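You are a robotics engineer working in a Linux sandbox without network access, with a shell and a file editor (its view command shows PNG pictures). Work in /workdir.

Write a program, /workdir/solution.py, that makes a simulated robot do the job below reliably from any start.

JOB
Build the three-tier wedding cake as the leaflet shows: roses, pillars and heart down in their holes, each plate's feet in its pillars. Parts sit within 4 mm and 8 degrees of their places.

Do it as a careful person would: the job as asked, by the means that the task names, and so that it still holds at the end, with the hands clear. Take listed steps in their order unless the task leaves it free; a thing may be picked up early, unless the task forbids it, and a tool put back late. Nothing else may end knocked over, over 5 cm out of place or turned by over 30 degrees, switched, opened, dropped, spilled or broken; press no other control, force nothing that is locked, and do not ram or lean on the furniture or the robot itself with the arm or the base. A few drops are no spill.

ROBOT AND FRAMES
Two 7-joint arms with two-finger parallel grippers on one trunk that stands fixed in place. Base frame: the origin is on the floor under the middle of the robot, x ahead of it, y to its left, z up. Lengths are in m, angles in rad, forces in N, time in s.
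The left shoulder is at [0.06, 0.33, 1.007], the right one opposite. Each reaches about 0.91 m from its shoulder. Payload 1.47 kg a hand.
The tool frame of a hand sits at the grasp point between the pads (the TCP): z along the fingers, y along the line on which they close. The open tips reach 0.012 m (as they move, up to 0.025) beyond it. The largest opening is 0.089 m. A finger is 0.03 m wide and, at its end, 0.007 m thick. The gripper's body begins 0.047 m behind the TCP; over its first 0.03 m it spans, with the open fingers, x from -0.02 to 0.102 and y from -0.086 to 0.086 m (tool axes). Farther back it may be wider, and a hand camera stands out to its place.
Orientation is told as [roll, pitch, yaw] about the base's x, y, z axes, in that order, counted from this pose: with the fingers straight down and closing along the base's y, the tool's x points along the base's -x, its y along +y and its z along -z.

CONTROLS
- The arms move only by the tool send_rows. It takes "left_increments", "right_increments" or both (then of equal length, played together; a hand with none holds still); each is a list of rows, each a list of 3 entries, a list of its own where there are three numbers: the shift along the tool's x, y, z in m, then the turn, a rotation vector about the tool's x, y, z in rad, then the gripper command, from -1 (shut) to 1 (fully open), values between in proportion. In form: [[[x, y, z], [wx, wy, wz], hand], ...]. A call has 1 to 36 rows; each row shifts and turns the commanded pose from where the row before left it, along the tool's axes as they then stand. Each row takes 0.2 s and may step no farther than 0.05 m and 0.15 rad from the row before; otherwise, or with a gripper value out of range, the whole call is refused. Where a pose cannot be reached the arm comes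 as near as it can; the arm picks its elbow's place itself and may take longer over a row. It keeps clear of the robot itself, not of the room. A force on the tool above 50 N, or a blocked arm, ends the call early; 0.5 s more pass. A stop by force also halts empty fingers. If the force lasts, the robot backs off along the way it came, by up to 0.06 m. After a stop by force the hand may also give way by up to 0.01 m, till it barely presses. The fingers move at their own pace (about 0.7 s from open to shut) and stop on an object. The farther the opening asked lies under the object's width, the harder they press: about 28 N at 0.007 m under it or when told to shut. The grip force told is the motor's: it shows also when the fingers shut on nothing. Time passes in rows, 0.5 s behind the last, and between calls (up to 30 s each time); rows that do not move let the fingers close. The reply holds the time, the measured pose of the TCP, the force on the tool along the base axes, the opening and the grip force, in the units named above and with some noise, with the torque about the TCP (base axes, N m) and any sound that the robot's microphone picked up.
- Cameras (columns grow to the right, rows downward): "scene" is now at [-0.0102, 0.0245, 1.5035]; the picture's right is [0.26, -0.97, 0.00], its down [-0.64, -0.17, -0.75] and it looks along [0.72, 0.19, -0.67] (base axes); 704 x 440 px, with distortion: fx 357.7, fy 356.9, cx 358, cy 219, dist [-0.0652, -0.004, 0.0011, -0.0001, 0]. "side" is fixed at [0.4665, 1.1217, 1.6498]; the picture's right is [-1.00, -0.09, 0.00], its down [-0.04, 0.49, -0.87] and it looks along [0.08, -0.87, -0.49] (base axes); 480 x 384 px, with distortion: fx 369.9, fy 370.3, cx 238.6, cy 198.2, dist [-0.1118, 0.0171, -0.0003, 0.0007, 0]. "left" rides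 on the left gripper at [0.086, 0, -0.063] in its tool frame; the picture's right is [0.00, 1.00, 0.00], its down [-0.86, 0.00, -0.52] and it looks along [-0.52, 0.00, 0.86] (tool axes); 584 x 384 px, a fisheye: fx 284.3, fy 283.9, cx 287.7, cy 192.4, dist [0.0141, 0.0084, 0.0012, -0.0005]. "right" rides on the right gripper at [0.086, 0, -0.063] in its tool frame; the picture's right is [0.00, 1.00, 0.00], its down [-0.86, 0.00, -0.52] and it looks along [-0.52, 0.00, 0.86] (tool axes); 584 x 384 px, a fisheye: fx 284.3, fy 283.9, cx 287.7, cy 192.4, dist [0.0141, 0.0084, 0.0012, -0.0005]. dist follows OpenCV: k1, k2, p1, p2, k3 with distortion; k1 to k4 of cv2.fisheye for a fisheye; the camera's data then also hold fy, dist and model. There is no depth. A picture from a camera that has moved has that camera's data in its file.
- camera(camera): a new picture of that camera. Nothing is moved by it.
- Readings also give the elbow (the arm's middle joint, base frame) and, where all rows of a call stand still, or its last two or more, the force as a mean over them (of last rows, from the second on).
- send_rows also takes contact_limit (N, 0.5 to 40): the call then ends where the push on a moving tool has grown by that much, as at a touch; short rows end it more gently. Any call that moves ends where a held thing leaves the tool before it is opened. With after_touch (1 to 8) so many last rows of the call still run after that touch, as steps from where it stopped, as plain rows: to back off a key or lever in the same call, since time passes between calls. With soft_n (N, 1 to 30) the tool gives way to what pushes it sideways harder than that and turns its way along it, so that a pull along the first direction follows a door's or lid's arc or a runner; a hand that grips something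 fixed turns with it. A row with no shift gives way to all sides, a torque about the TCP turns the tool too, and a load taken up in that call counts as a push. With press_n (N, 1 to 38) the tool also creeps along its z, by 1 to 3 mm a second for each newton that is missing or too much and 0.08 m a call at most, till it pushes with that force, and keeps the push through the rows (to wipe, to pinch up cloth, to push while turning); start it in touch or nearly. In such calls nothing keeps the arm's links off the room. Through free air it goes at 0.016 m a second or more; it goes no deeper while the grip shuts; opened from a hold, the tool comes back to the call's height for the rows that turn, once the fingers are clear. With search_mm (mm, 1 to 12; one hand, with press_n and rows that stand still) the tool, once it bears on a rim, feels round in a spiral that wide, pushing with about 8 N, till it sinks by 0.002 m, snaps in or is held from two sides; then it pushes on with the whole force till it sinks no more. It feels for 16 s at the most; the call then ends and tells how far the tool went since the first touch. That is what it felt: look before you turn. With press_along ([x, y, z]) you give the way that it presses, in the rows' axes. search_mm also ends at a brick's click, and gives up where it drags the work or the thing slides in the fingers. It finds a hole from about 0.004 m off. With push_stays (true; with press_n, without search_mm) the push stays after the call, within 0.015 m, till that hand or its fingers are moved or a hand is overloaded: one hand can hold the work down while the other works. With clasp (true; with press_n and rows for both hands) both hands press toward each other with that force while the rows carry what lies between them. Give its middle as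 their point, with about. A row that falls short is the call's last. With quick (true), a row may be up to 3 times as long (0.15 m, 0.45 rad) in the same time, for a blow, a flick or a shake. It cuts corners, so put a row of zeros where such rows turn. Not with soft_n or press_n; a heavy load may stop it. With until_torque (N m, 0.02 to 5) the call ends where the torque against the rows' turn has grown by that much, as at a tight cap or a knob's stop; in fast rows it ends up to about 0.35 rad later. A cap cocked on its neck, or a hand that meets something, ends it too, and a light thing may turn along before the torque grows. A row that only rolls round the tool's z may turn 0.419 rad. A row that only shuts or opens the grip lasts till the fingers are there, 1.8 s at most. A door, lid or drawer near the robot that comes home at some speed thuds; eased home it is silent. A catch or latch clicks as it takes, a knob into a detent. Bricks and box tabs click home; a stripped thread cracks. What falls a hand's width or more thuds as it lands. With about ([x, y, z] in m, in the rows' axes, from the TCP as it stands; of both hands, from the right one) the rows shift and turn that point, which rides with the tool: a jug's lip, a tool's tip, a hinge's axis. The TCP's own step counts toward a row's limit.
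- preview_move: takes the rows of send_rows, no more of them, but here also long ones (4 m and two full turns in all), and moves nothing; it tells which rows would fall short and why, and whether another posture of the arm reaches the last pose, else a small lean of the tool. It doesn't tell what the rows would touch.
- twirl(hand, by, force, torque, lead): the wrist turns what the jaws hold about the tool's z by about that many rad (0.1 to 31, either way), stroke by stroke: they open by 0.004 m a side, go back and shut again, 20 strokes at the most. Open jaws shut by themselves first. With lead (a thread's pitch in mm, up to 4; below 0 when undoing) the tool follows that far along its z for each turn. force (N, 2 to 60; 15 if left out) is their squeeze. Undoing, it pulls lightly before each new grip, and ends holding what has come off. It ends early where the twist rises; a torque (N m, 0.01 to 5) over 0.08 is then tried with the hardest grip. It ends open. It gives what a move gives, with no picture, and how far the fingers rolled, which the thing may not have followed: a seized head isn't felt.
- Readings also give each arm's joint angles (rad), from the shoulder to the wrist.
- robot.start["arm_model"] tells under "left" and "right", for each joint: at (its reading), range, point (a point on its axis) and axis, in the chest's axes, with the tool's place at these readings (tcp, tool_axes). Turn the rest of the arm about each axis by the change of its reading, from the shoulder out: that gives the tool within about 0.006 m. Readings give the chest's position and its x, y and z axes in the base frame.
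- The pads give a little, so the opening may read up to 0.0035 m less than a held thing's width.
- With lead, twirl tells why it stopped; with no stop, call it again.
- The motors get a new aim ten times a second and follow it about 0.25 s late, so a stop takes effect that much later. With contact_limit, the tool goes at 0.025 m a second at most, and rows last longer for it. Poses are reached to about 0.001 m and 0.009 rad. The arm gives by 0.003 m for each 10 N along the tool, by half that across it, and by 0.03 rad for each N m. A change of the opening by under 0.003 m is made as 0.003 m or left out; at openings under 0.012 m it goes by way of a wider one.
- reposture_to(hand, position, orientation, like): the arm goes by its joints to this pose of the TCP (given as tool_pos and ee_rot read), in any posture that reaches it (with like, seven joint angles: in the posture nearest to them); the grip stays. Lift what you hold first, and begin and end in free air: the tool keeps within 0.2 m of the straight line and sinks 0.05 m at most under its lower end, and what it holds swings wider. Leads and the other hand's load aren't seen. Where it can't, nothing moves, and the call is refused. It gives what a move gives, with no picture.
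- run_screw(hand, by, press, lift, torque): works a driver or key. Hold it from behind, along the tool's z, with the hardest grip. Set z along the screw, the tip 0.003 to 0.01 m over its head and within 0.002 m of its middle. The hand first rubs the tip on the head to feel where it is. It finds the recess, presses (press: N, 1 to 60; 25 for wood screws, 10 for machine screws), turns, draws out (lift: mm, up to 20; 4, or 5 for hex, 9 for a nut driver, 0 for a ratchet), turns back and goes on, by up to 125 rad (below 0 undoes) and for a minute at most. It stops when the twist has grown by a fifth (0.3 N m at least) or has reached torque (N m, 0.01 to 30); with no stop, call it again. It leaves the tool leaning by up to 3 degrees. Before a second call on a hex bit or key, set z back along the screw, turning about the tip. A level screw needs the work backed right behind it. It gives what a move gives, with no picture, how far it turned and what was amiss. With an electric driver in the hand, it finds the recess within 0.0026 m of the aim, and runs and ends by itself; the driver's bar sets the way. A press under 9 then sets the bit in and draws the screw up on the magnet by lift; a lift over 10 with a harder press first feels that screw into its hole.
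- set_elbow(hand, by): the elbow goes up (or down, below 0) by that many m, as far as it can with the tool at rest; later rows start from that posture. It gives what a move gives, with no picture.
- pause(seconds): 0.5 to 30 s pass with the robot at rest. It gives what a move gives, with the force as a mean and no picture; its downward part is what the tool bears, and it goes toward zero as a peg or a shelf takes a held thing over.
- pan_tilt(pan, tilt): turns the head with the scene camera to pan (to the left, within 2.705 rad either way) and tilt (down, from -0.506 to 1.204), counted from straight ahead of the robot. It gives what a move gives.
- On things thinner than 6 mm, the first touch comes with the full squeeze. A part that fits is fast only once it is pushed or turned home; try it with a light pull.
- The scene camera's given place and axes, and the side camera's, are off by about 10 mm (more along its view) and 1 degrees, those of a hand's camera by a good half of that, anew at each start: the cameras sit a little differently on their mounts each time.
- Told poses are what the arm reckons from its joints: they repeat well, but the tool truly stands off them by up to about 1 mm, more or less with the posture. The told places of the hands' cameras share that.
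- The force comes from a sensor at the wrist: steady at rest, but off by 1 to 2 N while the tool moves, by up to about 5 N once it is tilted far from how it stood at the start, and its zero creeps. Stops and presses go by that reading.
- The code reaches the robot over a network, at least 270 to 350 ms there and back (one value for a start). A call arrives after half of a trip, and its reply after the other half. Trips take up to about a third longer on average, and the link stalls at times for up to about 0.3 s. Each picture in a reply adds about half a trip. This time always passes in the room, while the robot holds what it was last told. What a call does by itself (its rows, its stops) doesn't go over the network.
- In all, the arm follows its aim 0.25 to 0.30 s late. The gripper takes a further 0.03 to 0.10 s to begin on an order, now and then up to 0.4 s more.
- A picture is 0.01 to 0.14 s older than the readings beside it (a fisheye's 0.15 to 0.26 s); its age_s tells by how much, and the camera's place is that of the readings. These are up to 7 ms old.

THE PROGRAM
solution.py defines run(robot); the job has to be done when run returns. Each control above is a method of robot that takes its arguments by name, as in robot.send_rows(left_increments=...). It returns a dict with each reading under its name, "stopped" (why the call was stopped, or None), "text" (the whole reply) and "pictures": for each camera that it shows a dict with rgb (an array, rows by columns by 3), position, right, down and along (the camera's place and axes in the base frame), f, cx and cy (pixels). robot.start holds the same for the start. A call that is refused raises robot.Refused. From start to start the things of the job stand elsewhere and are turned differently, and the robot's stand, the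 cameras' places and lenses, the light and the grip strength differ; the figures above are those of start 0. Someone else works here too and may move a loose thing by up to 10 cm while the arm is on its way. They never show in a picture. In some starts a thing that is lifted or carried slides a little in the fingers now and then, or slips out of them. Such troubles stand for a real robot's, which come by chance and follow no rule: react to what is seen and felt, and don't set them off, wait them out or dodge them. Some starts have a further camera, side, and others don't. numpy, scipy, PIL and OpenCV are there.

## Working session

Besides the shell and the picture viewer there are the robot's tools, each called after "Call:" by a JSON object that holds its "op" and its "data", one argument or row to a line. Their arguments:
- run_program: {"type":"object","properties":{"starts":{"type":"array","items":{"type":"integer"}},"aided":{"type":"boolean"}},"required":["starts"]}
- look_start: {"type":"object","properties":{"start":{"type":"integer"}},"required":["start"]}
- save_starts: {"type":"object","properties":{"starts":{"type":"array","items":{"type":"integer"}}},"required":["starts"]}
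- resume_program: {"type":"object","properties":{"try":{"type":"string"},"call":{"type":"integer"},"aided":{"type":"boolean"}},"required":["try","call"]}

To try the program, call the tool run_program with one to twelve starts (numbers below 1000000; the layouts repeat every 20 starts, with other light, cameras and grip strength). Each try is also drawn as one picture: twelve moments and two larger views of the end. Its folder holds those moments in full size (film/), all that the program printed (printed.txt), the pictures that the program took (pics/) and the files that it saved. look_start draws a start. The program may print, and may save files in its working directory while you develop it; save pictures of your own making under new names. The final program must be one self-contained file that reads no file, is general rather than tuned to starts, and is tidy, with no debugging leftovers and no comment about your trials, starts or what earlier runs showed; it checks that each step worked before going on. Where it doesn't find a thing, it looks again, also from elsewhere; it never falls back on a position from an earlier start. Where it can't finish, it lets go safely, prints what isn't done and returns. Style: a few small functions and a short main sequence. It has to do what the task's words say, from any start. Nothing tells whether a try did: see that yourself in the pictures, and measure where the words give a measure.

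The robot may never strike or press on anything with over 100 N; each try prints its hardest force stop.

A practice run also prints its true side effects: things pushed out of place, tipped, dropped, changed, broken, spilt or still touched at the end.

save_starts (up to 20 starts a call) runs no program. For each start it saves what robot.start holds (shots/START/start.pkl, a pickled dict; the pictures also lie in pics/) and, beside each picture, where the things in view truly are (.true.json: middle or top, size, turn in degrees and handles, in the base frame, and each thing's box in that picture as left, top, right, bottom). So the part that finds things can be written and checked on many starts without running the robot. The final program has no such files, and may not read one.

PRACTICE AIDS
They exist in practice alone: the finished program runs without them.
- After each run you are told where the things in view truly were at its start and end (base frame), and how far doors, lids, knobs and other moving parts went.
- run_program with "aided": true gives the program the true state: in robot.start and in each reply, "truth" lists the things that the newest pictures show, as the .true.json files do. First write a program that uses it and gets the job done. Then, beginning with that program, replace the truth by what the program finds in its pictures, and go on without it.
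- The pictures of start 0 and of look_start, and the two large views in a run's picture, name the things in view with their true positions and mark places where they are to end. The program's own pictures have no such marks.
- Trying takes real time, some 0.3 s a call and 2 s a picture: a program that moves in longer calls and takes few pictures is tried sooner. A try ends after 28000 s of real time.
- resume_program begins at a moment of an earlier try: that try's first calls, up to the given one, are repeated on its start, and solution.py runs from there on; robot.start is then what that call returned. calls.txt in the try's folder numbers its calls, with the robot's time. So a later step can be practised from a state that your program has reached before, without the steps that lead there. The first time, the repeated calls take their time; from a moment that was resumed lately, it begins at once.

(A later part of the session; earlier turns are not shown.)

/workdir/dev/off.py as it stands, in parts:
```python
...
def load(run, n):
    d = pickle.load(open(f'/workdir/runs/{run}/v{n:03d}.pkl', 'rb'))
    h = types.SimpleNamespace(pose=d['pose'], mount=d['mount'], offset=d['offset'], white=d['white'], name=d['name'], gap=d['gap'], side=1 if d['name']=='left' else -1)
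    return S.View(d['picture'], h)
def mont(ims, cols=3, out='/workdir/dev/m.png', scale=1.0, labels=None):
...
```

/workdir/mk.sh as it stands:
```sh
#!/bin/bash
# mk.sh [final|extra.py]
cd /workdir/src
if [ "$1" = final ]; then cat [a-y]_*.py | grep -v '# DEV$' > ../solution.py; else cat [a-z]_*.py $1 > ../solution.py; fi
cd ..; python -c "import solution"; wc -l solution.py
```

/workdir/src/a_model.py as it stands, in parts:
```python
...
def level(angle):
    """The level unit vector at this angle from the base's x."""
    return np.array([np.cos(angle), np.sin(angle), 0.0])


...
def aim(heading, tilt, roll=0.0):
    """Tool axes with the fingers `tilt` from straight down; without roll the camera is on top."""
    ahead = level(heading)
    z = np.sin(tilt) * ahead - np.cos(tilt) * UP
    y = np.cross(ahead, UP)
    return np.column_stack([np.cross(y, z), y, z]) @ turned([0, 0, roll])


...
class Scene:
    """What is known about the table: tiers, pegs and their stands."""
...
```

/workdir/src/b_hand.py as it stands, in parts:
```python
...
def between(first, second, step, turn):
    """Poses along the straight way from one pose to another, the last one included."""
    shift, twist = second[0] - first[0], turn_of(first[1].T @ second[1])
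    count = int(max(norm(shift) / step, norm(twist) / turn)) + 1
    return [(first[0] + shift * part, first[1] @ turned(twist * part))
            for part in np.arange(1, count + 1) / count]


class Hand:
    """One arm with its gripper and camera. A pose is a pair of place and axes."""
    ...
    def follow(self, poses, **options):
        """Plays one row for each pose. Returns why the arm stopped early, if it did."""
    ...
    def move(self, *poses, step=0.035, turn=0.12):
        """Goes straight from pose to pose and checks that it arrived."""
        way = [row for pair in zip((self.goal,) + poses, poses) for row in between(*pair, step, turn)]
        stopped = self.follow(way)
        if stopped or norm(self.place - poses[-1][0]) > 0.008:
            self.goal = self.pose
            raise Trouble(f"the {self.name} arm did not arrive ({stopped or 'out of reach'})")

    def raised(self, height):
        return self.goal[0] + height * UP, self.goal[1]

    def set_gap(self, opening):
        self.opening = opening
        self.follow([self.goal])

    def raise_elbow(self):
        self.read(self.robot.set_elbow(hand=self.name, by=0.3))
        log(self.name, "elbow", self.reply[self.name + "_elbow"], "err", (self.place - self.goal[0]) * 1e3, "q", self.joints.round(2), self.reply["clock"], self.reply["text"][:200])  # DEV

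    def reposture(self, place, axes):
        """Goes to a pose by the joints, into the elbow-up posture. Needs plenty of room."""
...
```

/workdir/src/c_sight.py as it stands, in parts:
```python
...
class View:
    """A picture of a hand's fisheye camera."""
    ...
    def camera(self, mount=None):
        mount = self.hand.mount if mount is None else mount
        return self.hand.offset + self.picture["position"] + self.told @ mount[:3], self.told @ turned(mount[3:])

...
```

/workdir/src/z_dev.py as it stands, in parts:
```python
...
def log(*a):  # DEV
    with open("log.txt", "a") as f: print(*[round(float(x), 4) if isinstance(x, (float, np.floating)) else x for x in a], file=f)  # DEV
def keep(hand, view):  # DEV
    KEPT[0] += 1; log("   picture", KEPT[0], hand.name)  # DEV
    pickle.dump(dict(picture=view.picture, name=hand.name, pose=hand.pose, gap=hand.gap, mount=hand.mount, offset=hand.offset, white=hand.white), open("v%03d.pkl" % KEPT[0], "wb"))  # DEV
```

Call:
{"op": "run_program", "data": {
  "starts": [0,2,3,6,7,9],
  "aided": true
}}

```text
start 0: the program ran to its end; ended at 111 s after 68 calls; force stops 0; side effects: tier middle is still touched; picture: runs/014_start0/film.png
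truly, at the start (base frame, m): bottom cake tier middle [0.777, 0.056, 0.779], turned -90.0 degrees; pink sugar rose middle [0.626, -0.348, 0.762], turned -90.0 degrees; pink sugar rose middle [0.626, -0.288, 0.762], turned -90.0 degrees; pink sugar rose middle [0.626, -0.228, 0.762], turned -90.0 degrees; pink sugar rose middle [0.627, -0.168, 0.762], turned -90.0 degrees; large red sugar rose middle [0.627, -0.108, 0.765], turned -90.0 degrees; long pillar middle [0.683, 0.232, 0.783], turned -90.0 degrees; long pillar middle [0.683, 0.294, 0.783], turned -90.0 degrees; long pillar middle [0.683, 0.356, 0.783], turned -90.0 degrees; long pillar middle [0.683, 0.418, 0.783], turned -90.0 degrees; middle cake tier middle [0.823, 0.321, 0.79], turned -90.0 degrees; small yellow sugar rose middle [0.696, -0.348, 0.76], turned -90.0 degrees; small yellow sugar rose middle [0.696, -0.288, 0.76], turned -90.0 degrees; small yellow sugar rose middle [0.696, -0.228, 0.76], turned -90.0 degrees; small yellow sugar rose middle [0.697, -0.168, 0.76], turned -90.0 degrees; short pillar middle [0.618, 0.232, 0.773], turned -90.0 degrees
truly, at the end (base frame, m): bottom cake tier middle [0.777, 0.056, 0.779], turned -90.0 degrees; pink sugar rose middle [0.626, -0.348, 0.762], turned -90.0 degrees; pink sugar rose middle [0.626, -0.288, 0.762], turned -90.0 degrees; pink sugar rose middle [0.626, -0.228, 0.762], turned -90.0 degrees; pink sugar rose middle [0.627, -0.168, 0.762], turned -90.0 degrees; large red sugar rose middle [0.627, -0.108, 0.765], turned -90.0 degrees; long pillar middle [0.683, 0.232, 0.783], turned -90.0 degrees; long pillar middle [0.683, 0.294, 0.783], turned -90.0 degrees; long pillar middle [0.683, 0.356, 0.783], turned -90.0 degrees; long pillar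 middle [0.683, 0.418, 0.783], turned -90.0 degrees; middle cake tier middle [0.823, 0.309, 0.886], turned -86.0 degrees; small yellow sugar rose middle [0.696, -0.348, 0.76], turned -90.0 degrees; small yellow sugar rose middle [0.696, -0.288, 0.76], turned -90.0 degrees; small yellow sugar rose middle [0.696, -0.228, 0.76], turned -90.0 degrees; small yellow sugar rose middle [0.697, -0.168, 0.76], turned -90.0 degrees; short pillar middle [0.618, 0.232, 0.773], turned -90.0 degrees

start 2: the program ran to its end; ended at 114 s after 72 calls; force stops 0; side effects: none; picture: runs/014_start2/film.png
truly, at the start (base frame, m): bottom cake tier middle [0.784, 0.051, 0.779], turned -88.0 degrees; pink sugar rose middle [0.645, -0.358, 0.762], turned -88.0 degrees; pink sugar rose middle [0.644, -0.298, 0.762], turned -88.0 degrees; pink sugar rose middle [0.642, -0.238, 0.762], turned -88.0 degrees; pink sugar rose middle [0.64, -0.178, 0.762], turned -88.0 degrees; large red sugar rose middle [0.639, -0.118, 0.765], turned -88.0 degrees; long pillar middle [0.684, 0.223, 0.783], turned -88.0 degrees; long pillar middle [0.682, 0.285, 0.783], turned -88.0 degrees; long pillar middle [0.68, 0.347, 0.783], turned -88.0 degrees; long pillar middle [0.679, 0.409, 0.783], turned -88.0 degrees; middle cake tier middle [0.821, 0.317, 0.79], turned -88.0 degrees; small yellow sugar rose middle [0.715, -0.356, 0.76], turned -88.0 degrees; small yellow sugar rose middle [0.714, -0.296, 0.76], turned -88.0 degrees; small yellow sugar rose middle [0.712, -0.236, 0.76], turned -88.0 degrees; small yellow sugar rose middle [0.71, -0.176, 0.76], turned -88.0 degrees; short pillar middle [0.619, 0.221, 0.773], turned -88.0 degrees
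truly, at the end (base frame, m): bottom cake tier middle [0.784, 0.051, 0.779], turned -88.0 degrees; pink sugar rose middle [0.645, -0.358, 0.762], turned -88.0 degrees; pink sugar rose middle [0.644, -0.298, 0.762], turned -88.0 degrees; pink sugar rose middle [0.642, -0.238, 0.762], turned -88.0 degrees; pink sugar rose middle [0.64, -0.178, 0.762], turned -88.0 degrees; large red sugar rose middle [0.639, -0.118, 0.765], turned -88.0 degrees; long pillar middle [0.684, 0.223, 0.783], turned -88.0 degrees; long pillar middle [0.682, 0.285, 0.783], turned -88.0 degrees; long pillar middle [0.68, 0.347, 0.783], turned -88.0 degrees; long pillar middle [0.679, 0.409, 0.783], turned -88.0 degrees; middle cake tier middle [0.898, 0.324, 0.78], turned -35.0 degrees; small yellow sugar rose middle [0.715, -0.356, 0.76], turned -88.0 degrees; small yellow sugar rose middle [0.714, -0.296, 0.76], turned -88.0 degrees; small yellow sugar rose middle [0.712, -0.236, 0.76], turned -88.0 degrees; small yellow sugar rose middle [0.71, -0.176, 0.76], turned -88.0 degrees; short pillar middle [0.619, 0.221, 0.773], turned -88.0 degrees

start 3: the program crashed; ended at 110 s after 65 calls; force stops 0; side effects: none; picture: runs/014_start3/film.png
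truly, at the start (base frame, m): bottom cake tier middle [0.776, 0.03, 0.779], turned -92.0 degrees; pink sugar rose middle [0.614, -0.37, 0.762], turned -92.0 degrees; pink sugar rose middle [0.615, -0.31, 0.762], turned -92.0 degrees; pink sugar rose middle [0.617, -0.25, 0.762], turned -92.0 degrees; pink sugar rose middle [0.619, -0.19, 0.762], turned -92.0 degrees; large red sugar rose middle [0.621, -0.13, 0.765], turned -92.0 degrees; long pillar middle [0.686, 0.208, 0.783], turned -92.0 degrees; long pillar middle [0.688, 0.27, 0.783], turned -92.0 degrees; long pillar middle [0.69, 0.332, 0.783], turned -92.0 degrees; long pillar middle [0.692, 0.394, 0.783], turned -92.0 degrees; middle cake tier middle [0.829, 0.294, 0.79], turned -92.0 degrees; small yellow sugar rose middle [0.684, -0.372, 0.76], turned -92.0 degrees; small yellow sugar rose middle [0.685, -0.312, 0.76], turned -92.0 degrees; small yellow sugar rose middle [0.687, -0.252, 0.76], turned -92.0 degrees; small yellow sugar rose middle [0.689, -0.192, 0.76], turned -92.0 degrees; short pillar middle [0.621, 0.21, 0.773], turned -92.0 degrees
truly, at the end (base frame, m): bottom cake tier middle [0.776, 0.03, 0.779], turned -92.0 degrees; pink sugar rose middle [0.614, -0.37, 0.762], turned -92.0 degrees; pink sugar rose middle [0.615, -0.31, 0.762], turned -92.0 degrees; pink sugar rose middle [0.617, -0.25, 0.762], turned -92.0 degrees; pink sugar rose middle [0.619, -0.19, 0.762], turned -92.0 degrees; large red sugar rose middle [0.621, -0.13, 0.765], turned -92.0 degrees; long pillar middle [0.686, 0.208, 0.783], turned -92.0 degrees; long pillar middle [0.688, 0.27, 0.783], turned -92.0 degrees; long pillar middle [0.69, 0.332, 0.783], turned -92.0 degrees; long pillar middle [0.692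, 0.394, 0.783], turned -92.0 degrees; middle cake tier middle [0.832, 0.261, 0.791], turned -82.0 degrees; small yellow sugar rose middle [0.684, -0.372, 0.76], turned -92.0 degrees; small yellow sugar rose middle [0.685, -0.312, 0.76], turned -92.0 degrees; small yellow sugar rose middle [0.687, -0.252, 0.76], turned -92.0 degrees; small yellow sugar rose middle [0.689, -0.192, 0.76], turned -92.0 degrees; short pillar middle [0.621, 0.21, 0.773], turned -92.0 degrees
Traceback (most recent call last):
  File "solution.py", line 1075, in run
    hand.move((place + 0.05 * UP, flat), step=0.004, turn=0.04)
    ~~~~~~~~~^^^^^^^^^^^^^^^^^^^^^^^^^^^^^^^^^^^^^^^^^^^^^^^^^^
  File "solution.py", line 262, in move
    raise Trouble(f"the {self.name} arm did not arrive ({stopped or 'out of reach'})")
<run_path>.Trouble: the left arm did not arrive (out of reach)

start 6: the program ran to its end; ended at 108 s after 68 calls; force stops 0; side effects: tier middle is still touched; picture: runs/014_start6/film.png
truly, at the start (base frame, m): bottom cake tier middle [0.777, 0.03, 0.779], turned -89.0 degrees; pink sugar rose middle [0.631, -0.376, 0.762], turned -89.0 degrees; pink sugar rose middle [0.631, -0.316, 0.762], turned -89.0 degrees; pink sugar rose middle [0.63, -0.256, 0.762], turned -89.0 degrees; pink sugar rose middle [0.63, -0.196, 0.762], turned -89.0 degrees; large red sugar rose middle [0.629, -0.136, 0.765], turned -89.0 degrees; long pillar middle [0.681, 0.205, 0.783], turned -89.0 degrees; long pillar middle [0.68, 0.267, 0.783], turned -89.0 degrees; long pillar middle [0.68, 0.329, 0.783], turned -89.0 degrees; long pillar middle [0.679, 0.391, 0.783], turned -89.0 degrees; middle cake tier middle [0.82, 0.296, 0.79], turned -89.0 degrees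; small yellow sugar rose middle [0.701, -0.375, 0.76], turned -89.0 degrees; small yellow sugar rose middle [0.701, -0.315, 0.76], turned -89.0 degrees; small yellow sugar rose middle [0.7, -0.255, 0.76], turned -89.0 degrees; small yellow sugar rose middle [0.7, -0.195, 0.76], turned -89.0 degrees; short pillar middle [0.616, 0.204, 0.773], turned -89.0 degrees
truly, at the end (base frame, m): bottom cake tier middle [0.777, 0.03, 0.779], turned -89.0 degrees; pink sugar rose middle [0.631, -0.376, 0.762], turned -89.0 degrees; pink sugar rose middle [0.631, -0.316, 0.762], turned -89.0 degrees; pink sugar rose middle [0.63, -0.256, 0.762], turned -89.0 degrees; pink sugar rose middle [0.63, -0.196, 0.762], turned -89.0 degrees; large red sugar rose middle [0.629, -0.136, 0.765], turned -89.0 degrees; long pillar middle [0.681, 0.205, 0.783], turned -89.0 degrees; long pillar middle [0.68, 0.267, 0.783], turned -89.0 degrees; long pillar middle [0.68, 0.329, 0.783], turned -89.0 degrees; long pillar middle [0.679, 0.391, 0.783], turned -89.0 degrees; middle cake tier middle [0.825, 0.276, 0.875], turned -81.0 degrees; small yellow sugar rose middle [0.701, -0.375, 0.76], turned -89.0 degrees; small yellow sugar rose middle [0.701, -0.315, 0.76], turned -89.0 degrees; small yellow sugar rose middle [0.7, -0.255, 0.76], turned -89.0 degrees; small yellow sugar rose middle [0.7, -0.195, 0.76], turned -89.0 degrees; short pillar middle [0.616, 0.204, 0.773], turned -89.0 degrees

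start 7: the program crashed; ended at 100 s after 57 calls; force stops 0; side effects: tier middle is still touched; picture: runs/014_start7/film.png
truly, at the start (base frame, m): bottom cake tier middle [0.783, 0.051, 0.779], turned -89.0 degrees; pink sugar rose middle [0.641, -0.357, 0.762], turned -89.0 degrees; pink sugar rose middle [0.639, -0.297, 0.762], turned -89.0 degrees; pink sugar rose middle [0.638, -0.237, 0.762], turned -89.0 degrees; pink sugar rose middle [0.637, -0.177, 0.762], turned -89.0 degrees; large red sugar rose middle [0.636, -0.117, 0.765], turned -89.0 degrees; long pillar middle [0.684, 0.224, 0.783], turned -89.0 degrees; long pillar middle [0.683, 0.286, 0.783], turned -89.0 degrees; long pillar middle [0.682, 0.348, 0.783], turned -89.0 degrees; long pillar middle [0.68, 0.41, 0.783], turned -89.0 degrees; middle cake tier middle [0.822, 0.317, 0.79], turned -89.0 degrees; small yellow sugar rose middle [0.71, -0.356, 0.76], turned -89.0 degrees; small yellow sugar rose middle [0.709, -0.296, 0.76], turned -89.0 degrees; small yellow sugar rose middle [0.708, -0.236, 0.76], turned -89.0 degrees; small yellow sugar rose middle [0.707, -0.176, 0.76], turned -89.0 degrees; short pillar middle [0.619, 0.223, 0.773], turned -89.0 degrees
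truly, at the end (base frame, m): bottom cake tier middle [0.783, 0.051, 0.779], turned -89.0 degrees; pink sugar rose middle [0.641, -0.357, 0.762], turned -89.0 degrees; pink sugar rose middle [0.639, -0.297, 0.762], turned -89.0 degrees; pink sugar rose middle [0.638, -0.237, 0.762], turned -89.0 degrees; pink sugar rose middle [0.637, -0.177, 0.762], turned -89.0 degrees; large red sugar rose middle [0.636, -0.117, 0.765], turned -89.0 degrees; long pillar middle [0.684, 0.224, 0.783], turned -89.0 degrees; long pillar middle [0.683, 0.286, 0.783], turned -89.0 degrees; long pillar middle [0.682, 0.348, 0.783], turned -89.0 degrees; long pillar middle [0.68, 0.41, 0.783], turned -89.0 degrees; middle cake tier middle [0.891, 0.324, 0.782], turned -41.0 degrees; small yellow sugar rose middle [0.71, -0.356, 0.76], turned -89.0 degrees; small yellow sugar rose middle [0.709, -0.296, 0.76], turned -89.0 degrees; small yellow sugar rose middle [0.708, -0.236, 0.76], turned -89.0 degrees; small yellow sugar rose middle [0.707, -0.176, 0.76], turned -89.0 degrees; short pillar middle [0.619, 0.223, 0.773], turned -89.0 degrees
Traceback (most recent call last):
  File "solution.py", line 1060, in run
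    hand.move(lifted(0.016, 17, 0.014), step=0.004, turn=0.04)
    ~~~~~~~~~^^^^^^^^^^^^^^^^^^^^^^^^^^^^^^^^^^^^^^^^^^^^^^^^^
  File "solution.py", line 262, in move
    raise Trouble(f"the {self.name} arm did not arrive ({stopped or 'out of reach'})")
<run_path>.Trouble: the left arm did not arrive (stopped in row 1 (left hand): the held thing left the tool; the commanded pose is now the measured one)

start 9: the program crashed; ended at 115 s after 69 calls; force stops 0; side effects: none; picture: runs/014_start9/film.png
truly, at the start (base frame, m): bottom cake tier middle [0.782, 0.03, 0.779], turned -91.0 degrees; pink sugar rose middle [0.624, -0.372, 0.762], turned -91.0 degrees; pink sugar rose middle [0.625, -0.312, 0.762], turned -91.0 degrees; pink sugar rose middle [0.626, -0.252, 0.762], turned -91.0 degrees; pink sugar rose middle [0.628, -0.192, 0.762], turned -91.0 degrees; large red sugar rose middle [0.629, -0.132, 0.765], turned -91.0 degrees; long pillar middle [0.691, 0.207, 0.783], turned -91.0 degrees; long pillar middle [0.692, 0.269, 0.783], turned -91.0 degrees; long pillar middle [0.693, 0.331, 0.783], turned -91.0 degrees; long pillar middle [0.695, 0.393, 0.783], turned -91.0 degrees; middle cake tier middle [0.833, 0.294, 0.79], turned -91.0 degrees; small yellow sugar rose middle [0.694, -0.373, 0.76], turned -91.0 degrees; small yellow sugar rose middle [0.695, -0.313, 0.76], turned -91.0 degrees; small yellow sugar rose middle [0.696, -0.253, 0.76], turned -91.0 degrees; small yellow sugar rose middle [0.698, -0.193, 0.76], turned -91.0 degrees; short pillar middle [0.626, 0.208, 0.773], turned -91.0 degrees
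truly, at the end (base frame, m): bottom cake tier middle [0.782, 0.03, 0.779], turned -91.0 degrees; pink sugar rose middle [0.624, -0.372, 0.762], turned -91.0 degrees; pink sugar rose middle [0.625, -0.312, 0.762], turned -91.0 degrees; pink sugar rose middle [0.626, -0.252, 0.762], turned -91.0 degrees; pink sugar rose middle [0.628, -0.192, 0.762], turned -91.0 degrees; large red sugar rose middle [0.629, -0.132, 0.765], turned -91.0 degrees; long pillar middle [0.691, 0.207, 0.783], turned -91.0 degrees; long pillar middle [0.692, 0.269, 0.783], turned -91.0 degrees; long pillar middle [0.693, 0.331, 0.783], turned -91.0 degrees; long pillar middle [0.695, 0.393, 0.783], turned -91.0 degrees; middle cake tier middle [0.904, 0.261, 0.781], turned -66.0 degrees; small yellow sugar rose middle [0.694, -0.373, 0.76], turned -91.0 degrees; small yellow sugar rose middle [0.695, -0.313, 0.76], turned -91.0 degrees; small yellow sugar rose middle [0.696, -0.253, 0.76], turned -91.0 degrees; small yellow sugar rose middle [0.698, -0.193, 0.76], turned -91.0 degrees; short pillar middle [0.626, 0.208, 0.773], turned -91.0 degrees
Traceback (most recent call last):
  File "solution.py", line 1075, in run
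    hand.move((place + 0.05 * UP, flat), step=0.004, turn=0.04)
    ~~~~~~~~~^^^^^^^^^^^^^^^^^^^^^^^^^^^^^^^^^^^^^^^^^^^^^^^^^^
  File "solution.py", line 262, in move
    raise Trouble(f"the {self.name} arm did not arrive ({stopped or 'out of reach'})")
<run_path>.Trouble: the left arm did not arrive (out of reach)
```

```bash
cd /workdir; for s in 0 2 3 6 7 9; do echo "== $s"; grep -E 'slant|TRUTH' runs/014_start$s/log.txt | cut -c7-190; done
```

```text
== 0
t': 53, 'bite': 0.029, 'tilt': 57, 'gap': 0.026, 'over': 0.001, 'heading': 32, 'swing': 22, 'gentle': False, 'pitch': 4}
start [0.823 0.321 0.79 ] -90.0 0 in tool [-0.0431  0.0029  0.1469] gap 0.0 bite -40.1 grip 22.7 [0.3 1.8 0.7]
in [0.823 0.321 0.79 ] -90.0 0 in tool [-0.0833  0.0383  0.0249] gap 0.0259 bite 17.7 grip 0.0 [-0.2  2.   0.2]
shut [0.845 0.324 0.806] -86.0 33 in tool [-0.0724  0.0555  0.0329] gap 0.0083 bite 27.9 grip 28.0 [0.4 3.3 4.1]
tipped [0.823 0.312 0.797] -88.0 12 in tool [-0.086  0.025  0.048] gap 0.0038 bite 11.1 grip 25.9 [-0.8  0.9 -0.4]
open [0.823 0.311 0.796] -88.0 11 in tool [-0.0867  0.0234  0.047 ] gap 0.0122 bite 10.7 grip 0.1 [-0.5  2.1 -0.6]
swung [0.823 0.305 0.795] -86.0 11 in tool [-0.0651  0.0261  0.0742] gap 0.0122 bite 15.1 grip 0.1 [-0.8  2.6 -0.1]
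shut [0.824 0.303 0.796] -86.0 13 in tool [-0.0655  0.0265  0.076 ] gap 0.0038 bite 13.5 grip 26.2 [-0.6  2.   1.3]
lifted [0.823 0.31  0.837] -86.0 2 in tool [-0.0659  0.0218  0.0778] gap 0.0045 bite 11.9 grip 26.1 [-0.8  2.7 -2.3]
high [0.822 0.309 0.886] -86.0 2 in tool [-0.0663  0.0215  0.0775] gap 0.0045 bite 11.9 grip 26.1 [-0.7  2.9 -2.6]
== 2
t': 53, 'bite': 0.029, 'tilt': 57, 'gap': 0.026, 'over': 0.001, 'heading': 32, 'swing': 22, 'gentle': True, 'pitch': 4}
start [0.821 0.317 0.79 ] -88.0 0 in tool [-0.0427  0.0004  0.1463] gap 0.0 bite -39.4 grip 22.5 [0.1 0.  0.1]
in [0.821 0.317 0.79 ] -88.0 0 in tool [-0.0839  0.0378  0.0244] gap 0.026 bite 17.1 grip 0.3 [0.3 0.6 0.2]
half [0.896 0.329 0.781] -33.0 18 in tool [-0.0322  0.0614  0.0768] gap 0.0148 bite 30.5 grip 1.6 [ 1.7 -0.3  1.7]
half up [0.897 0.325 0.781] -33.0 18 in tool [-0.0346  0.0359  0.0969] gap 0.0144 bite 10.5 grip 0.8 [ 0.2 -0.1 -0.1]
shut [0.897 0.322 0.781] -33.0 18 in tool [-0.0378  0.0364  0.0986] gap 0.0052 bite 8.0 grip 27.0 [0.7 0.1 0.9]
tipped [0.89  0.314 0.789] -37.0 16 in tool [-0.0463  0.0162  0.1027] gap 0.0048 bite 1.3 grip 26.7 [ 0.9 -1.4 -0.4]
open [0.898 0.325 0.781] -35.0 17 in tool [-0.0333  0.0102  0.1045] gap 0.012 bite 3.5 grip 0.0 [ 0.1 -0.1  0. ]
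swung [0.898 0.324 0.78 ] -35.0 18 in tool [0.0085 0.0093 0.104 ] gap 0.012 bite 2.7 grip 0.1 [ 0.3 -0.2  0. ]
shut [0.898 0.324 0.78 ] -35.0 18 in tool [0.0085 0.0094 0.1043] gap 0.0 bite 2.4 grip 22.9 [ 0.2 -0.2  0. ]
lifted [0.898 0.324 0.78 ] -35.0 18 in tool [ 0.0069 -0.0354  0.1077] gap 0.0 bite -0.5 grip 22.4 [ 0.1 -0.1  0.1]
high [0.898 0.324 0.78 ] -35.0 18 in tool [ 0.0075 -0.0858  0.1073] gap 0.0 bite -0.3 grip 22.9 [ 0.   0.1 -0.2]
== 3
t': 53, 'bite': 0.029, 'tilt': 57, 'gap': 0.026, 'over': 0.001, 'heading': 32, 'swing': 32, 'gentle': False, 'pitch': 4}
start [0.829 0.294 0.79 ] -92.0 0 in tool [-0.0429 -0.0002  0.1479] gap 0.0 bite -41.0 grip 18.7 [-2.4 -0.2  1.3]
in [0.828 0.291 0.79 ] -92.0 0 in tool [-0.0848  0.0381  0.026 ] gap 0.0259 bite 16.2 grip 0.1 [-1.  -1.6  0.9]
shut [0.851 0.295 0.807] -86.0 33 in tool [-0.0716  0.0563  0.0336] gap 0.0079 bite 28.6 grip 27.9 [ 0.2 -1.1  4.4]
tipped [0.831 0.283 0.797] -87.0 13 in tool [-0.084   0.0245  0.0505] gap 0.0041 bite 12.1 grip 26.3 [-1.1 -3.2 -0.9]
open [0.831 0.282 0.796] -87.0 12 in tool [-0.0858  0.0234  0.0498] gap 0.012 bite 10.7 grip 0.3 [-1.  -2.9  0.2]
swung [0.832 0.261 0.791] -82.0 9 in tool [-0.0554  0.0273  0.0979] gap 0.012 bite 1.8 grip 0.1 [ 0.5 -3.7 -0.4]
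shut [0.832 0.261 0.791] -82.0 9 in tool [-0.0554  0.0271  0.0982] gap 0.0 bite 1.5 grip 23.0 [ 0.3 -3.8 -0.2]
== 6
t': 53, 'bite': 0.025, 'tilt': 57, 'gap': 0.024, 'over': 0.001, 'heading': 32, 'swing': 30, 'gentle': False, 'pitch': 4}
start [0.82  0.296 0.79 ] -89.0 0 in tool [-0.042  -0.0019  0.1483] gap 0.0 bite -41.2 grip 22.6 [0.7 0.  0.4]
in [0.82  0.296 0.79 ] -89.0 0 in tool [-0.0827  0.0387  0.0279] gap 0.0241 bite 18.2 grip 0.1 [0.6 0.  0.1]
shut [0.842 0.299 0.806] -84.0 32 in tool [-0.0707  0.0567  0.0364] gap 0.0081 bite 29.0 grip 28.1 [1.3 1.1 4. ]
tipped [0.823 0.287 0.797] -84.0 12 in tool [-0.0838  0.0241  0.0544] gap 0.004 bite 10.8 grip 26.7 [ 1.4 -1.6 -1.2]
open [0.824 0.286 0.796] -84.0 11 in tool [-0.0833  0.0243  0.0541] gap 0.012 bite 11.4 grip 0.7 [ 1.  -0.7 -0.9]
swung [0.824 0.278 0.794] -82.0 10 in tool [-0.0502  0.0265  0.0881] gap 0.012 bite 12.8 grip 0.3 [ 0.8 -0.8 -0.8]
shut [0.824 0.276 0.795] -82.0 13 in tool [-0.0505  0.0268  0.0885] gap 0.0044 bite 12.4 grip 26.7 [ 0.9 -2.7  0.3]
lifted [0.823 0.278 0.826] -81.0 7 in tool [-0.0513  0.0168  0.0932] gap 0.0044 bite 7.8 grip 26.6 [ 1.1 -1.2 -3.4]
high [0.825 0.276 0.876] -81.0 7 in tool [-0.0506  0.0177  0.0928] gap 0.0044 bite 8.5 grip 26.8 [ 0.8 -1.  -3.6]
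== 7
t': 53, 'bite': 0.029, 'tilt': 57, 'gap': 0.026, 'over': 0.001, 'heading': 32, 'swing': 30, 'gentle': True, 'pitch': 7}
start [0.822 0.317 0.79 ] -89.0 0 in tool [-0.0413  0.0015  0.1467] gap 0.0 bite -39.5 grip 21.8 [-0.4  0.9 -0.4]
in [0.822 0.316 0.79 ] -89.0 0 in tool [-0.0847  0.0388  0.0236] gap 0.026 bite 16.3 grip 0.1 [-0.2  1.4 -0.6]
half [0.846 0.319 0.804] -80.0 30 in tool [-0.0699  0.0602  0.032 ] gap 0.0104 bite 30.5 grip 4.3 [0.1 2.2 0.8]
== 9
t': 53, 'bite': 0.029, 'tilt': 57, 'gap': 0.026, 'over': 0.001, 'heading': 32, 'swing': 30, 'gentle': True, 'pitch': 2}
start [0.833 0.294 0.79 ] -91.0 0 in tool [-0.0405  0.0002  0.1473] gap 0.0 bite -39.9 grip 18.1 [0.4 1.  0.8]
in [0.832 0.293 0.79 ] -91.0 0 in tool [-0.0838  0.0384  0.0238] gap 0.026 bite 17.2 grip 0.0 [1.7 1.5 0.4]
half [0.854 0.29  0.794] -77.0 8 in tool [-0.0752  0.0517  0.0388] gap 0.0143 bite 24.0 grip 0.5 [1.4 0.7 2.5]
half up [0.852 0.285 0.792] -77.0 6 in tool [-0.0778  0.0365  0.0551] gap 0.0143 bite 15.9 grip 0.6 [1.2 0.8 0. ]
shut [0.859 0.284 0.793] -76.0 14 in tool [-0.0754  0.0377  0.061 ] gap 0.0053 bite 15.1 grip 23.0 [2.6 0.5 2.7]
tipped [0.853 0.281 0.795] -76.0 12 in tool [-0.0788  0.0241  0.0666] gap 0.0039 bite 9.3 grip 22.1 [ 1.1  0.3 -0.3]
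open [0.904 0.261 0.781] -66.0 17 in tool [-0.0696  0.0159  0.1212] gap 0.012 bite -25.5 grip 0.1 [1.4 0.9 0.2]
swung [0.904 0.261 0.781] -66.0 17 in tool [-0.0018  0.0157  0.1325] gap 0.012 bite -23.3 grip 0.0 [ 1.4  0.2 -0.2]
shut [0.904 0.261 0.781] -66.0 17 in tool [-0.0018  0.0154  0.1324] gap 0.0 bite -23.2 grip 19.2 [1.7 0.5 0.1]
```

```bash
cd /workdir; cat > src/x2.py <<'EOF'

def truth(hand):
    reply = hand.robot.camera(camera=hand.name)
    keep(hand, View(reply["pictures"][hand.name], hand))
    t = [t for t in reply["truth"] if t["name"].startswith("middle")][0]
    return np.array(t["centre"]), t

def run(robot):
    scene = Scene(); scene.mat = 0.738
    hand = Hand(robot, "left", scene)
    hand.set_gap(0.0)
    log("grip", hand.reply["left_grasp_force"])
    hand.reposture(np.array([0.6, 0.42, 0.97]), aim(0.0, radians(57)))
    c, t = truth(hand)
    heading = radians(-30)
    axes = aim(heading, radians(55), -np.pi / 2)
    side = level(heading - np.pi / 2)
    corner = np.array([-0.015, -0.007, 0.024])
    def pose(c, lateral, z):
        return np.r_[(c - lateral * side)[:2], z] - axes @ corner, axes
    def now():
        c, t = truth(hand)
        p = hand.place + hand.axes @ corner
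        log("PROBE corner z", p[2], "lateral", (c - p) @ side * 1e3, "along", (c - p) @ level(heading) * 1e3, c, t["yaw"], t["tilt"], hand.force)
        return c
    hand.move(pose(c, 0.09, 0.88)); hand.raise_elbow()
    hand.move(pose(c, 0.079, 0.776))
    hand.follow(between(hand.goal, pose(c, 0.079, 0.762), 0.0007, 1), contact_limit=1.5)
    z = (hand.place + hand.axes @ corner)[2]
    log("-- on plate"); c = now()
    hand.move(pose(c, 0.079, z + 0.002))
    hand.move(pose(c, 0.065, z + 0.002), step=0.001)
    log("-- low push"); c = now()
    hand.move(pose(c, 0.079, z + 0.002), pose(c, 0.079, z + 0.012))
    hand.move(pose(c, 0.065, z + 0.012), step=0.001)
    log("-- high push"); c = now()
    hand.move((hand.goal[0] - 0.0012 * side, axes))
    hand.follow(between(hand.goal, hand.raised(-0.016), 0.0007, 1), contact_limit=1.5)
    log("-- down by the wall"); c = now()
    hand.move(hand.raised(0.01), pose(c, 0.095, z + 0.01), pose(c, 0.095, z - 0.005))
    hand.move(pose(c, 0.083, z - 0.005), step=0.001)
    log("-- rim push"); c = now()
    hand.move(pose(c, 0.095, z - 0.005))
    hand.move(pose(c, 0.065, z - 0.005), step=0.001)
    log("-- long rim push"); c = now()
EOF
./mk.sh x2.py
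```

```text
1056 solution.py
```

Call:
{"op": "run_program", "data": {
  "starts": [0,9],
  "aided": true
}}

```text
start 0: the program crashed; ended at 48 s after 22 calls; force stops 0; side effects: tier middle is still touched; picture: runs/015_start0/film.png
truly, at the start (base frame, m): bottom cake tier middle [0.777, 0.056, 0.779], turned -90.0 degrees; pink sugar rose middle [0.626, -0.348, 0.762], turned -90.0 degrees; pink sugar rose middle [0.626, -0.288, 0.762], turned -90.0 degrees; pink sugar rose middle [0.626, -0.228, 0.762], turned -90.0 degrees; pink sugar rose middle [0.627, -0.168, 0.762], turned -90.0 degrees; large red sugar rose middle [0.627, -0.108, 0.765], turned -90.0 degrees; long pillar middle [0.683, 0.232, 0.783], turned -90.0 degrees; long pillar middle [0.683, 0.294, 0.783], turned -90.0 degrees; long pillar middle [0.683, 0.356, 0.783], turned -90.0 degrees; long pillar middle [0.683, 0.418, 0.783], turned -90.0 degrees; middle cake tier middle [0.823, 0.321, 0.79], turned -90.0 degrees; small yellow sugar rose middle [0.696, -0.348, 0.76], turned -90.0 degrees; small yellow sugar rose middle [0.696, -0.288, 0.76], turned -90.0 degrees; small yellow sugar rose middle [0.696, -0.228, 0.76], turned -90.0 degrees; small yellow sugar rose middle [0.697, -0.168, 0.76], turned -90.0 degrees; short pillar middle [0.618, 0.232, 0.773], turned -90.0 degrees
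truly, at the end (base frame, m): bottom cake tier middle [0.776, 0.055, 0.779], turned -90.0 degrees; pink sugar rose middle [0.626, -0.349, 0.762], turned -90.0 degrees; pink sugar rose middle [0.626, -0.289, 0.762], turned -90.0 degrees; pink sugar rose middle [0.626, -0.229, 0.762], turned -90.0 degrees; pink sugar rose middle [0.626, -0.169, 0.762], turned -90.0 degrees; large red sugar rose middle [0.626, -0.109, 0.765], turned -90.0 degrees; long pillar middle [0.682, 0.231, 0.783], turned -90.0 degrees; long pillar middle [0.682, 0.293, 0.783], turned -90.0 degrees; long pillar middle [0.682, 0.355, 0.783], turned -90.0 degrees; long pillar middle [0.682, 0.417, 0.783], turned -90.0 degrees; middle cake tier middle [0.824, 0.307, 0.79], turned -81.0 degrees; small yellow sugar rose middle [0.696, -0.349, 0.76], turned -90.0 degrees; small yellow sugar rose middle [0.696, -0.289, 0.76], turned -90.0 degrees; small yellow sugar rose middle [0.696, -0.229, 0.76], turned -90.0 degrees; small yellow sugar rose middle [0.696, -0.169, 0.76], turned -90.0 degrees; short pillar middle [0.617, 0.231, 0.773], turned -90.0 degrees
Traceback (most recent call last):
  File "solution.py", line 1055, in run
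    hand.move(pose(c, 0.065, z - 0.005), step=0.001)
    ~~~~~~~~~^^^^^^^^^^^^^^^^^^^^^^^^^^^^^^^^^^^^^^^
  File "solution.py", line 262, in move
    raise Trouble(f"the {self.name} arm did not arrive ({stopped or 'out of reach'})")
<run_path>.Trouble: the left arm did not arrive (out of reach)

start 9: the program crashed; ended at 49 s after 22 calls; force stops 0; side effects: tier middle is still touched; picture: runs/015_start9/film.png
truly, at the start (base frame, m): bottom cake tier middle [0.782, 0.03, 0.779], turned -91.0 degrees; pink sugar rose middle [0.624, -0.372, 0.762], turned -91.0 degrees; pink sugar rose middle [0.625, -0.312, 0.762], turned -91.0 degrees; pink sugar rose middle [0.626, -0.252, 0.762], turned -91.0 degrees; pink sugar rose middle [0.628, -0.192, 0.762], turned -91.0 degrees; large red sugar rose middle [0.629, -0.132, 0.765], turned -91.0 degrees; long pillar middle [0.691, 0.207, 0.783], turned -91.0 degrees; long pillar middle [0.692, 0.269, 0.783], turned -91.0 degrees; long pillar middle [0.693, 0.331, 0.783], turned -91.0 degrees; long pillar middle [0.695, 0.393, 0.783], turned -91.0 degrees; middle cake tier middle [0.833, 0.294, 0.79], turned -91.0 degrees; small yellow sugar rose middle [0.694, -0.373, 0.76], turned -91.0 degrees; small yellow sugar rose middle [0.695, -0.313, 0.76], turned -91.0 degrees; small yellow sugar rose middle [0.696, -0.253, 0.76], turned -91.0 degrees; small yellow sugar rose middle [0.698, -0.193, 0.76], turned -91.0 degrees; short pillar middle [0.626, 0.208, 0.773], turned -91.0 degrees
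truly, at the end (base frame, m): bottom cake tier middle [0.781, 0.029, 0.779], turned -91.0 degrees; pink sugar rose middle [0.623, -0.373, 0.762], turned -91.0 degrees; pink sugar rose middle [0.624, -0.313, 0.762], turned -91.0 degrees; pink sugar rose middle [0.626, -0.253, 0.762], turned -91.0 degrees; pink sugar rose middle [0.627, -0.193, 0.762], turned -91.0 degrees; large red sugar rose middle [0.628, -0.133, 0.765], turned -91.0 degrees; long pillar middle [0.69, 0.205, 0.783], turned -91.0 degrees; long pillar middle [0.691, 0.267, 0.783], turned -91.0 degrees; long pillar middle [0.692, 0.329, 0.783], turned -91.0 degrees; long pillar middle [0.693, 0.391, 0.783], turned -91.0 degrees; middle cake tier middle [0.833, 0.279, 0.79], turned -83.0 degrees; small yellow sugar rose middle [0.693, -0.375, 0.76], turned -91.0 degrees; small yellow sugar rose middle [0.694, -0.315, 0.76], turned -91.0 degrees; small yellow sugar rose middle [0.696, -0.255, 0.76], turned -91.0 degrees; small yellow sugar rose middle [0.697, -0.195, 0.76], turned -91.0 degrees; short pillar middle [0.625, 0.207, 0.773], turned -91.0 degrees
Traceback (most recent call last):
  File "solution.py", line 1055, in run
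    hand.move(pose(c, 0.065, z - 0.005), step=0.001)
    ~~~~~~~~~^^^^^^^^^^^^^^^^^^^^^^^^^^^^^^^^^^^^^^^
  File "solution.py", line 262, in move
    raise Trouble(f"the {self.name} arm did not arrive ({stopped or 'out of reach'})")
<run_path>.Trouble: the left arm did not arrive (out of reach)
```

```bash
cd /workdir; for s in 0 9; do echo "== $s"; grep -E 'grip|PROBE|^--' runs/015_start$s/log.txt | cut -c1-190; done
```

```text
== 0
grip 22.1
-- on plate
PROBE corner z 0.7664 lateral 79.1256 along -0.9631 [0.823 0.321 0.79 ] -90.0 0 [-0.4  1.2  0.4]
-- low push
PROBE corner z 0.7689 lateral 70.4524 along 0.1268 [0.821 0.317 0.79 ] -90.0 0 [-0.6  1.9  0.1]
-- high push
PROBE corner z 0.7788 lateral 70.9524 along -0.7392 [0.818 0.313 0.79 ] -90.0 0 [-0.3  1.3  0.1]
-- down by the wall
PROBE corner z 0.7683 lateral 71.489 along -1.4687 [0.818 0.314 0.79 ] -90.0 0 [-0.7  1.   0.1]
-- rim push
PROBE corner z 0.7619 lateral 84.9358 along -0.335 [0.818 0.314 0.79 ] -90.0 0 [0.7 2.7 0.4]
== 9
grip 17.8
-- on plate
PROBE corner z 0.7664 lateral 78.8725 along -0.4886 [0.833 0.294 0.79 ] -91.0 0 [1.5 0.9 0.9]
-- low push
PROBE corner z 0.7684 lateral 70.3138 along -0.4256 [0.831 0.29  0.79 ] -91.0 0 [1.3 1.  0.4]
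-- high push
PROBE corner z 0.7784 lateral 69.9442 along -0.9855 [0.829 0.287 0.79 ] -92.0 0 [1.2 1.3 0.2]
-- down by the wall
PROBE corner z 0.7683 lateral 71.037 along -1.2783 [0.828 0.287 0.79 ] -92.0 0 [1.4 0.8 0.7]
-- rim push
PROBE corner z 0.7612 lateral 84.6356 along 0.5684 [0.828 0.286 0.79 ] -92.0 0 [1.7 1.5 0.1]
```

```bash
cd /workdir; cat > dev/u2.py <<'EOF'
from off import *
import glob
ims=[]; lab=[]
for r,ns in (('014_start2',(22,23,24,31)),('014_start9',(23,26,27,28)),('014_start0',(22,23,24,26))):
    for n in ns:
        im = load(r,n).picture['rgb'][40:384,100:480].astype(float)
        ims.append(np.clip((im/255)**0.6*300,0,255)); lab.append(f'{r[4:]} {n}')
mont(ims,4,scale=1.1,labels=lab)
EOF
cd dev; python u2.py; grep -E 'picture (2[1-9]|3)|TRUTH' ../runs/014_start2/log.txt | cut -c1-30 | tr '\n' ' '
```

```text
   picture 3 left    picture 21 left TRUTH start [0.821 0.317 0.79     picture 22 left TRUTH in [0.821 0.317 0.79 ] -    picture 23 left TRUTH half [0.896 0.329 0.781]    picture 24 left TRUTH half up [0.897 0.325 0.7    picture 25 left TRUTH shut [0.897 0.322 0.781]    picture 26 left TRUTH tipped [0.89  0.314 0.78    picture 27 left TRUTH open [0.898 0.325 0.781]    picture 28 left TRUTH swung [0.898 0.324 0.78     picture 29 left TRUTH shut [0.898 0.324 0.78 ]    picture 30 left TRUTH lifted [0.898 0.324 0.78    picture 31 left TRUTH high [0.898 0.324 0.78 ] 
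```

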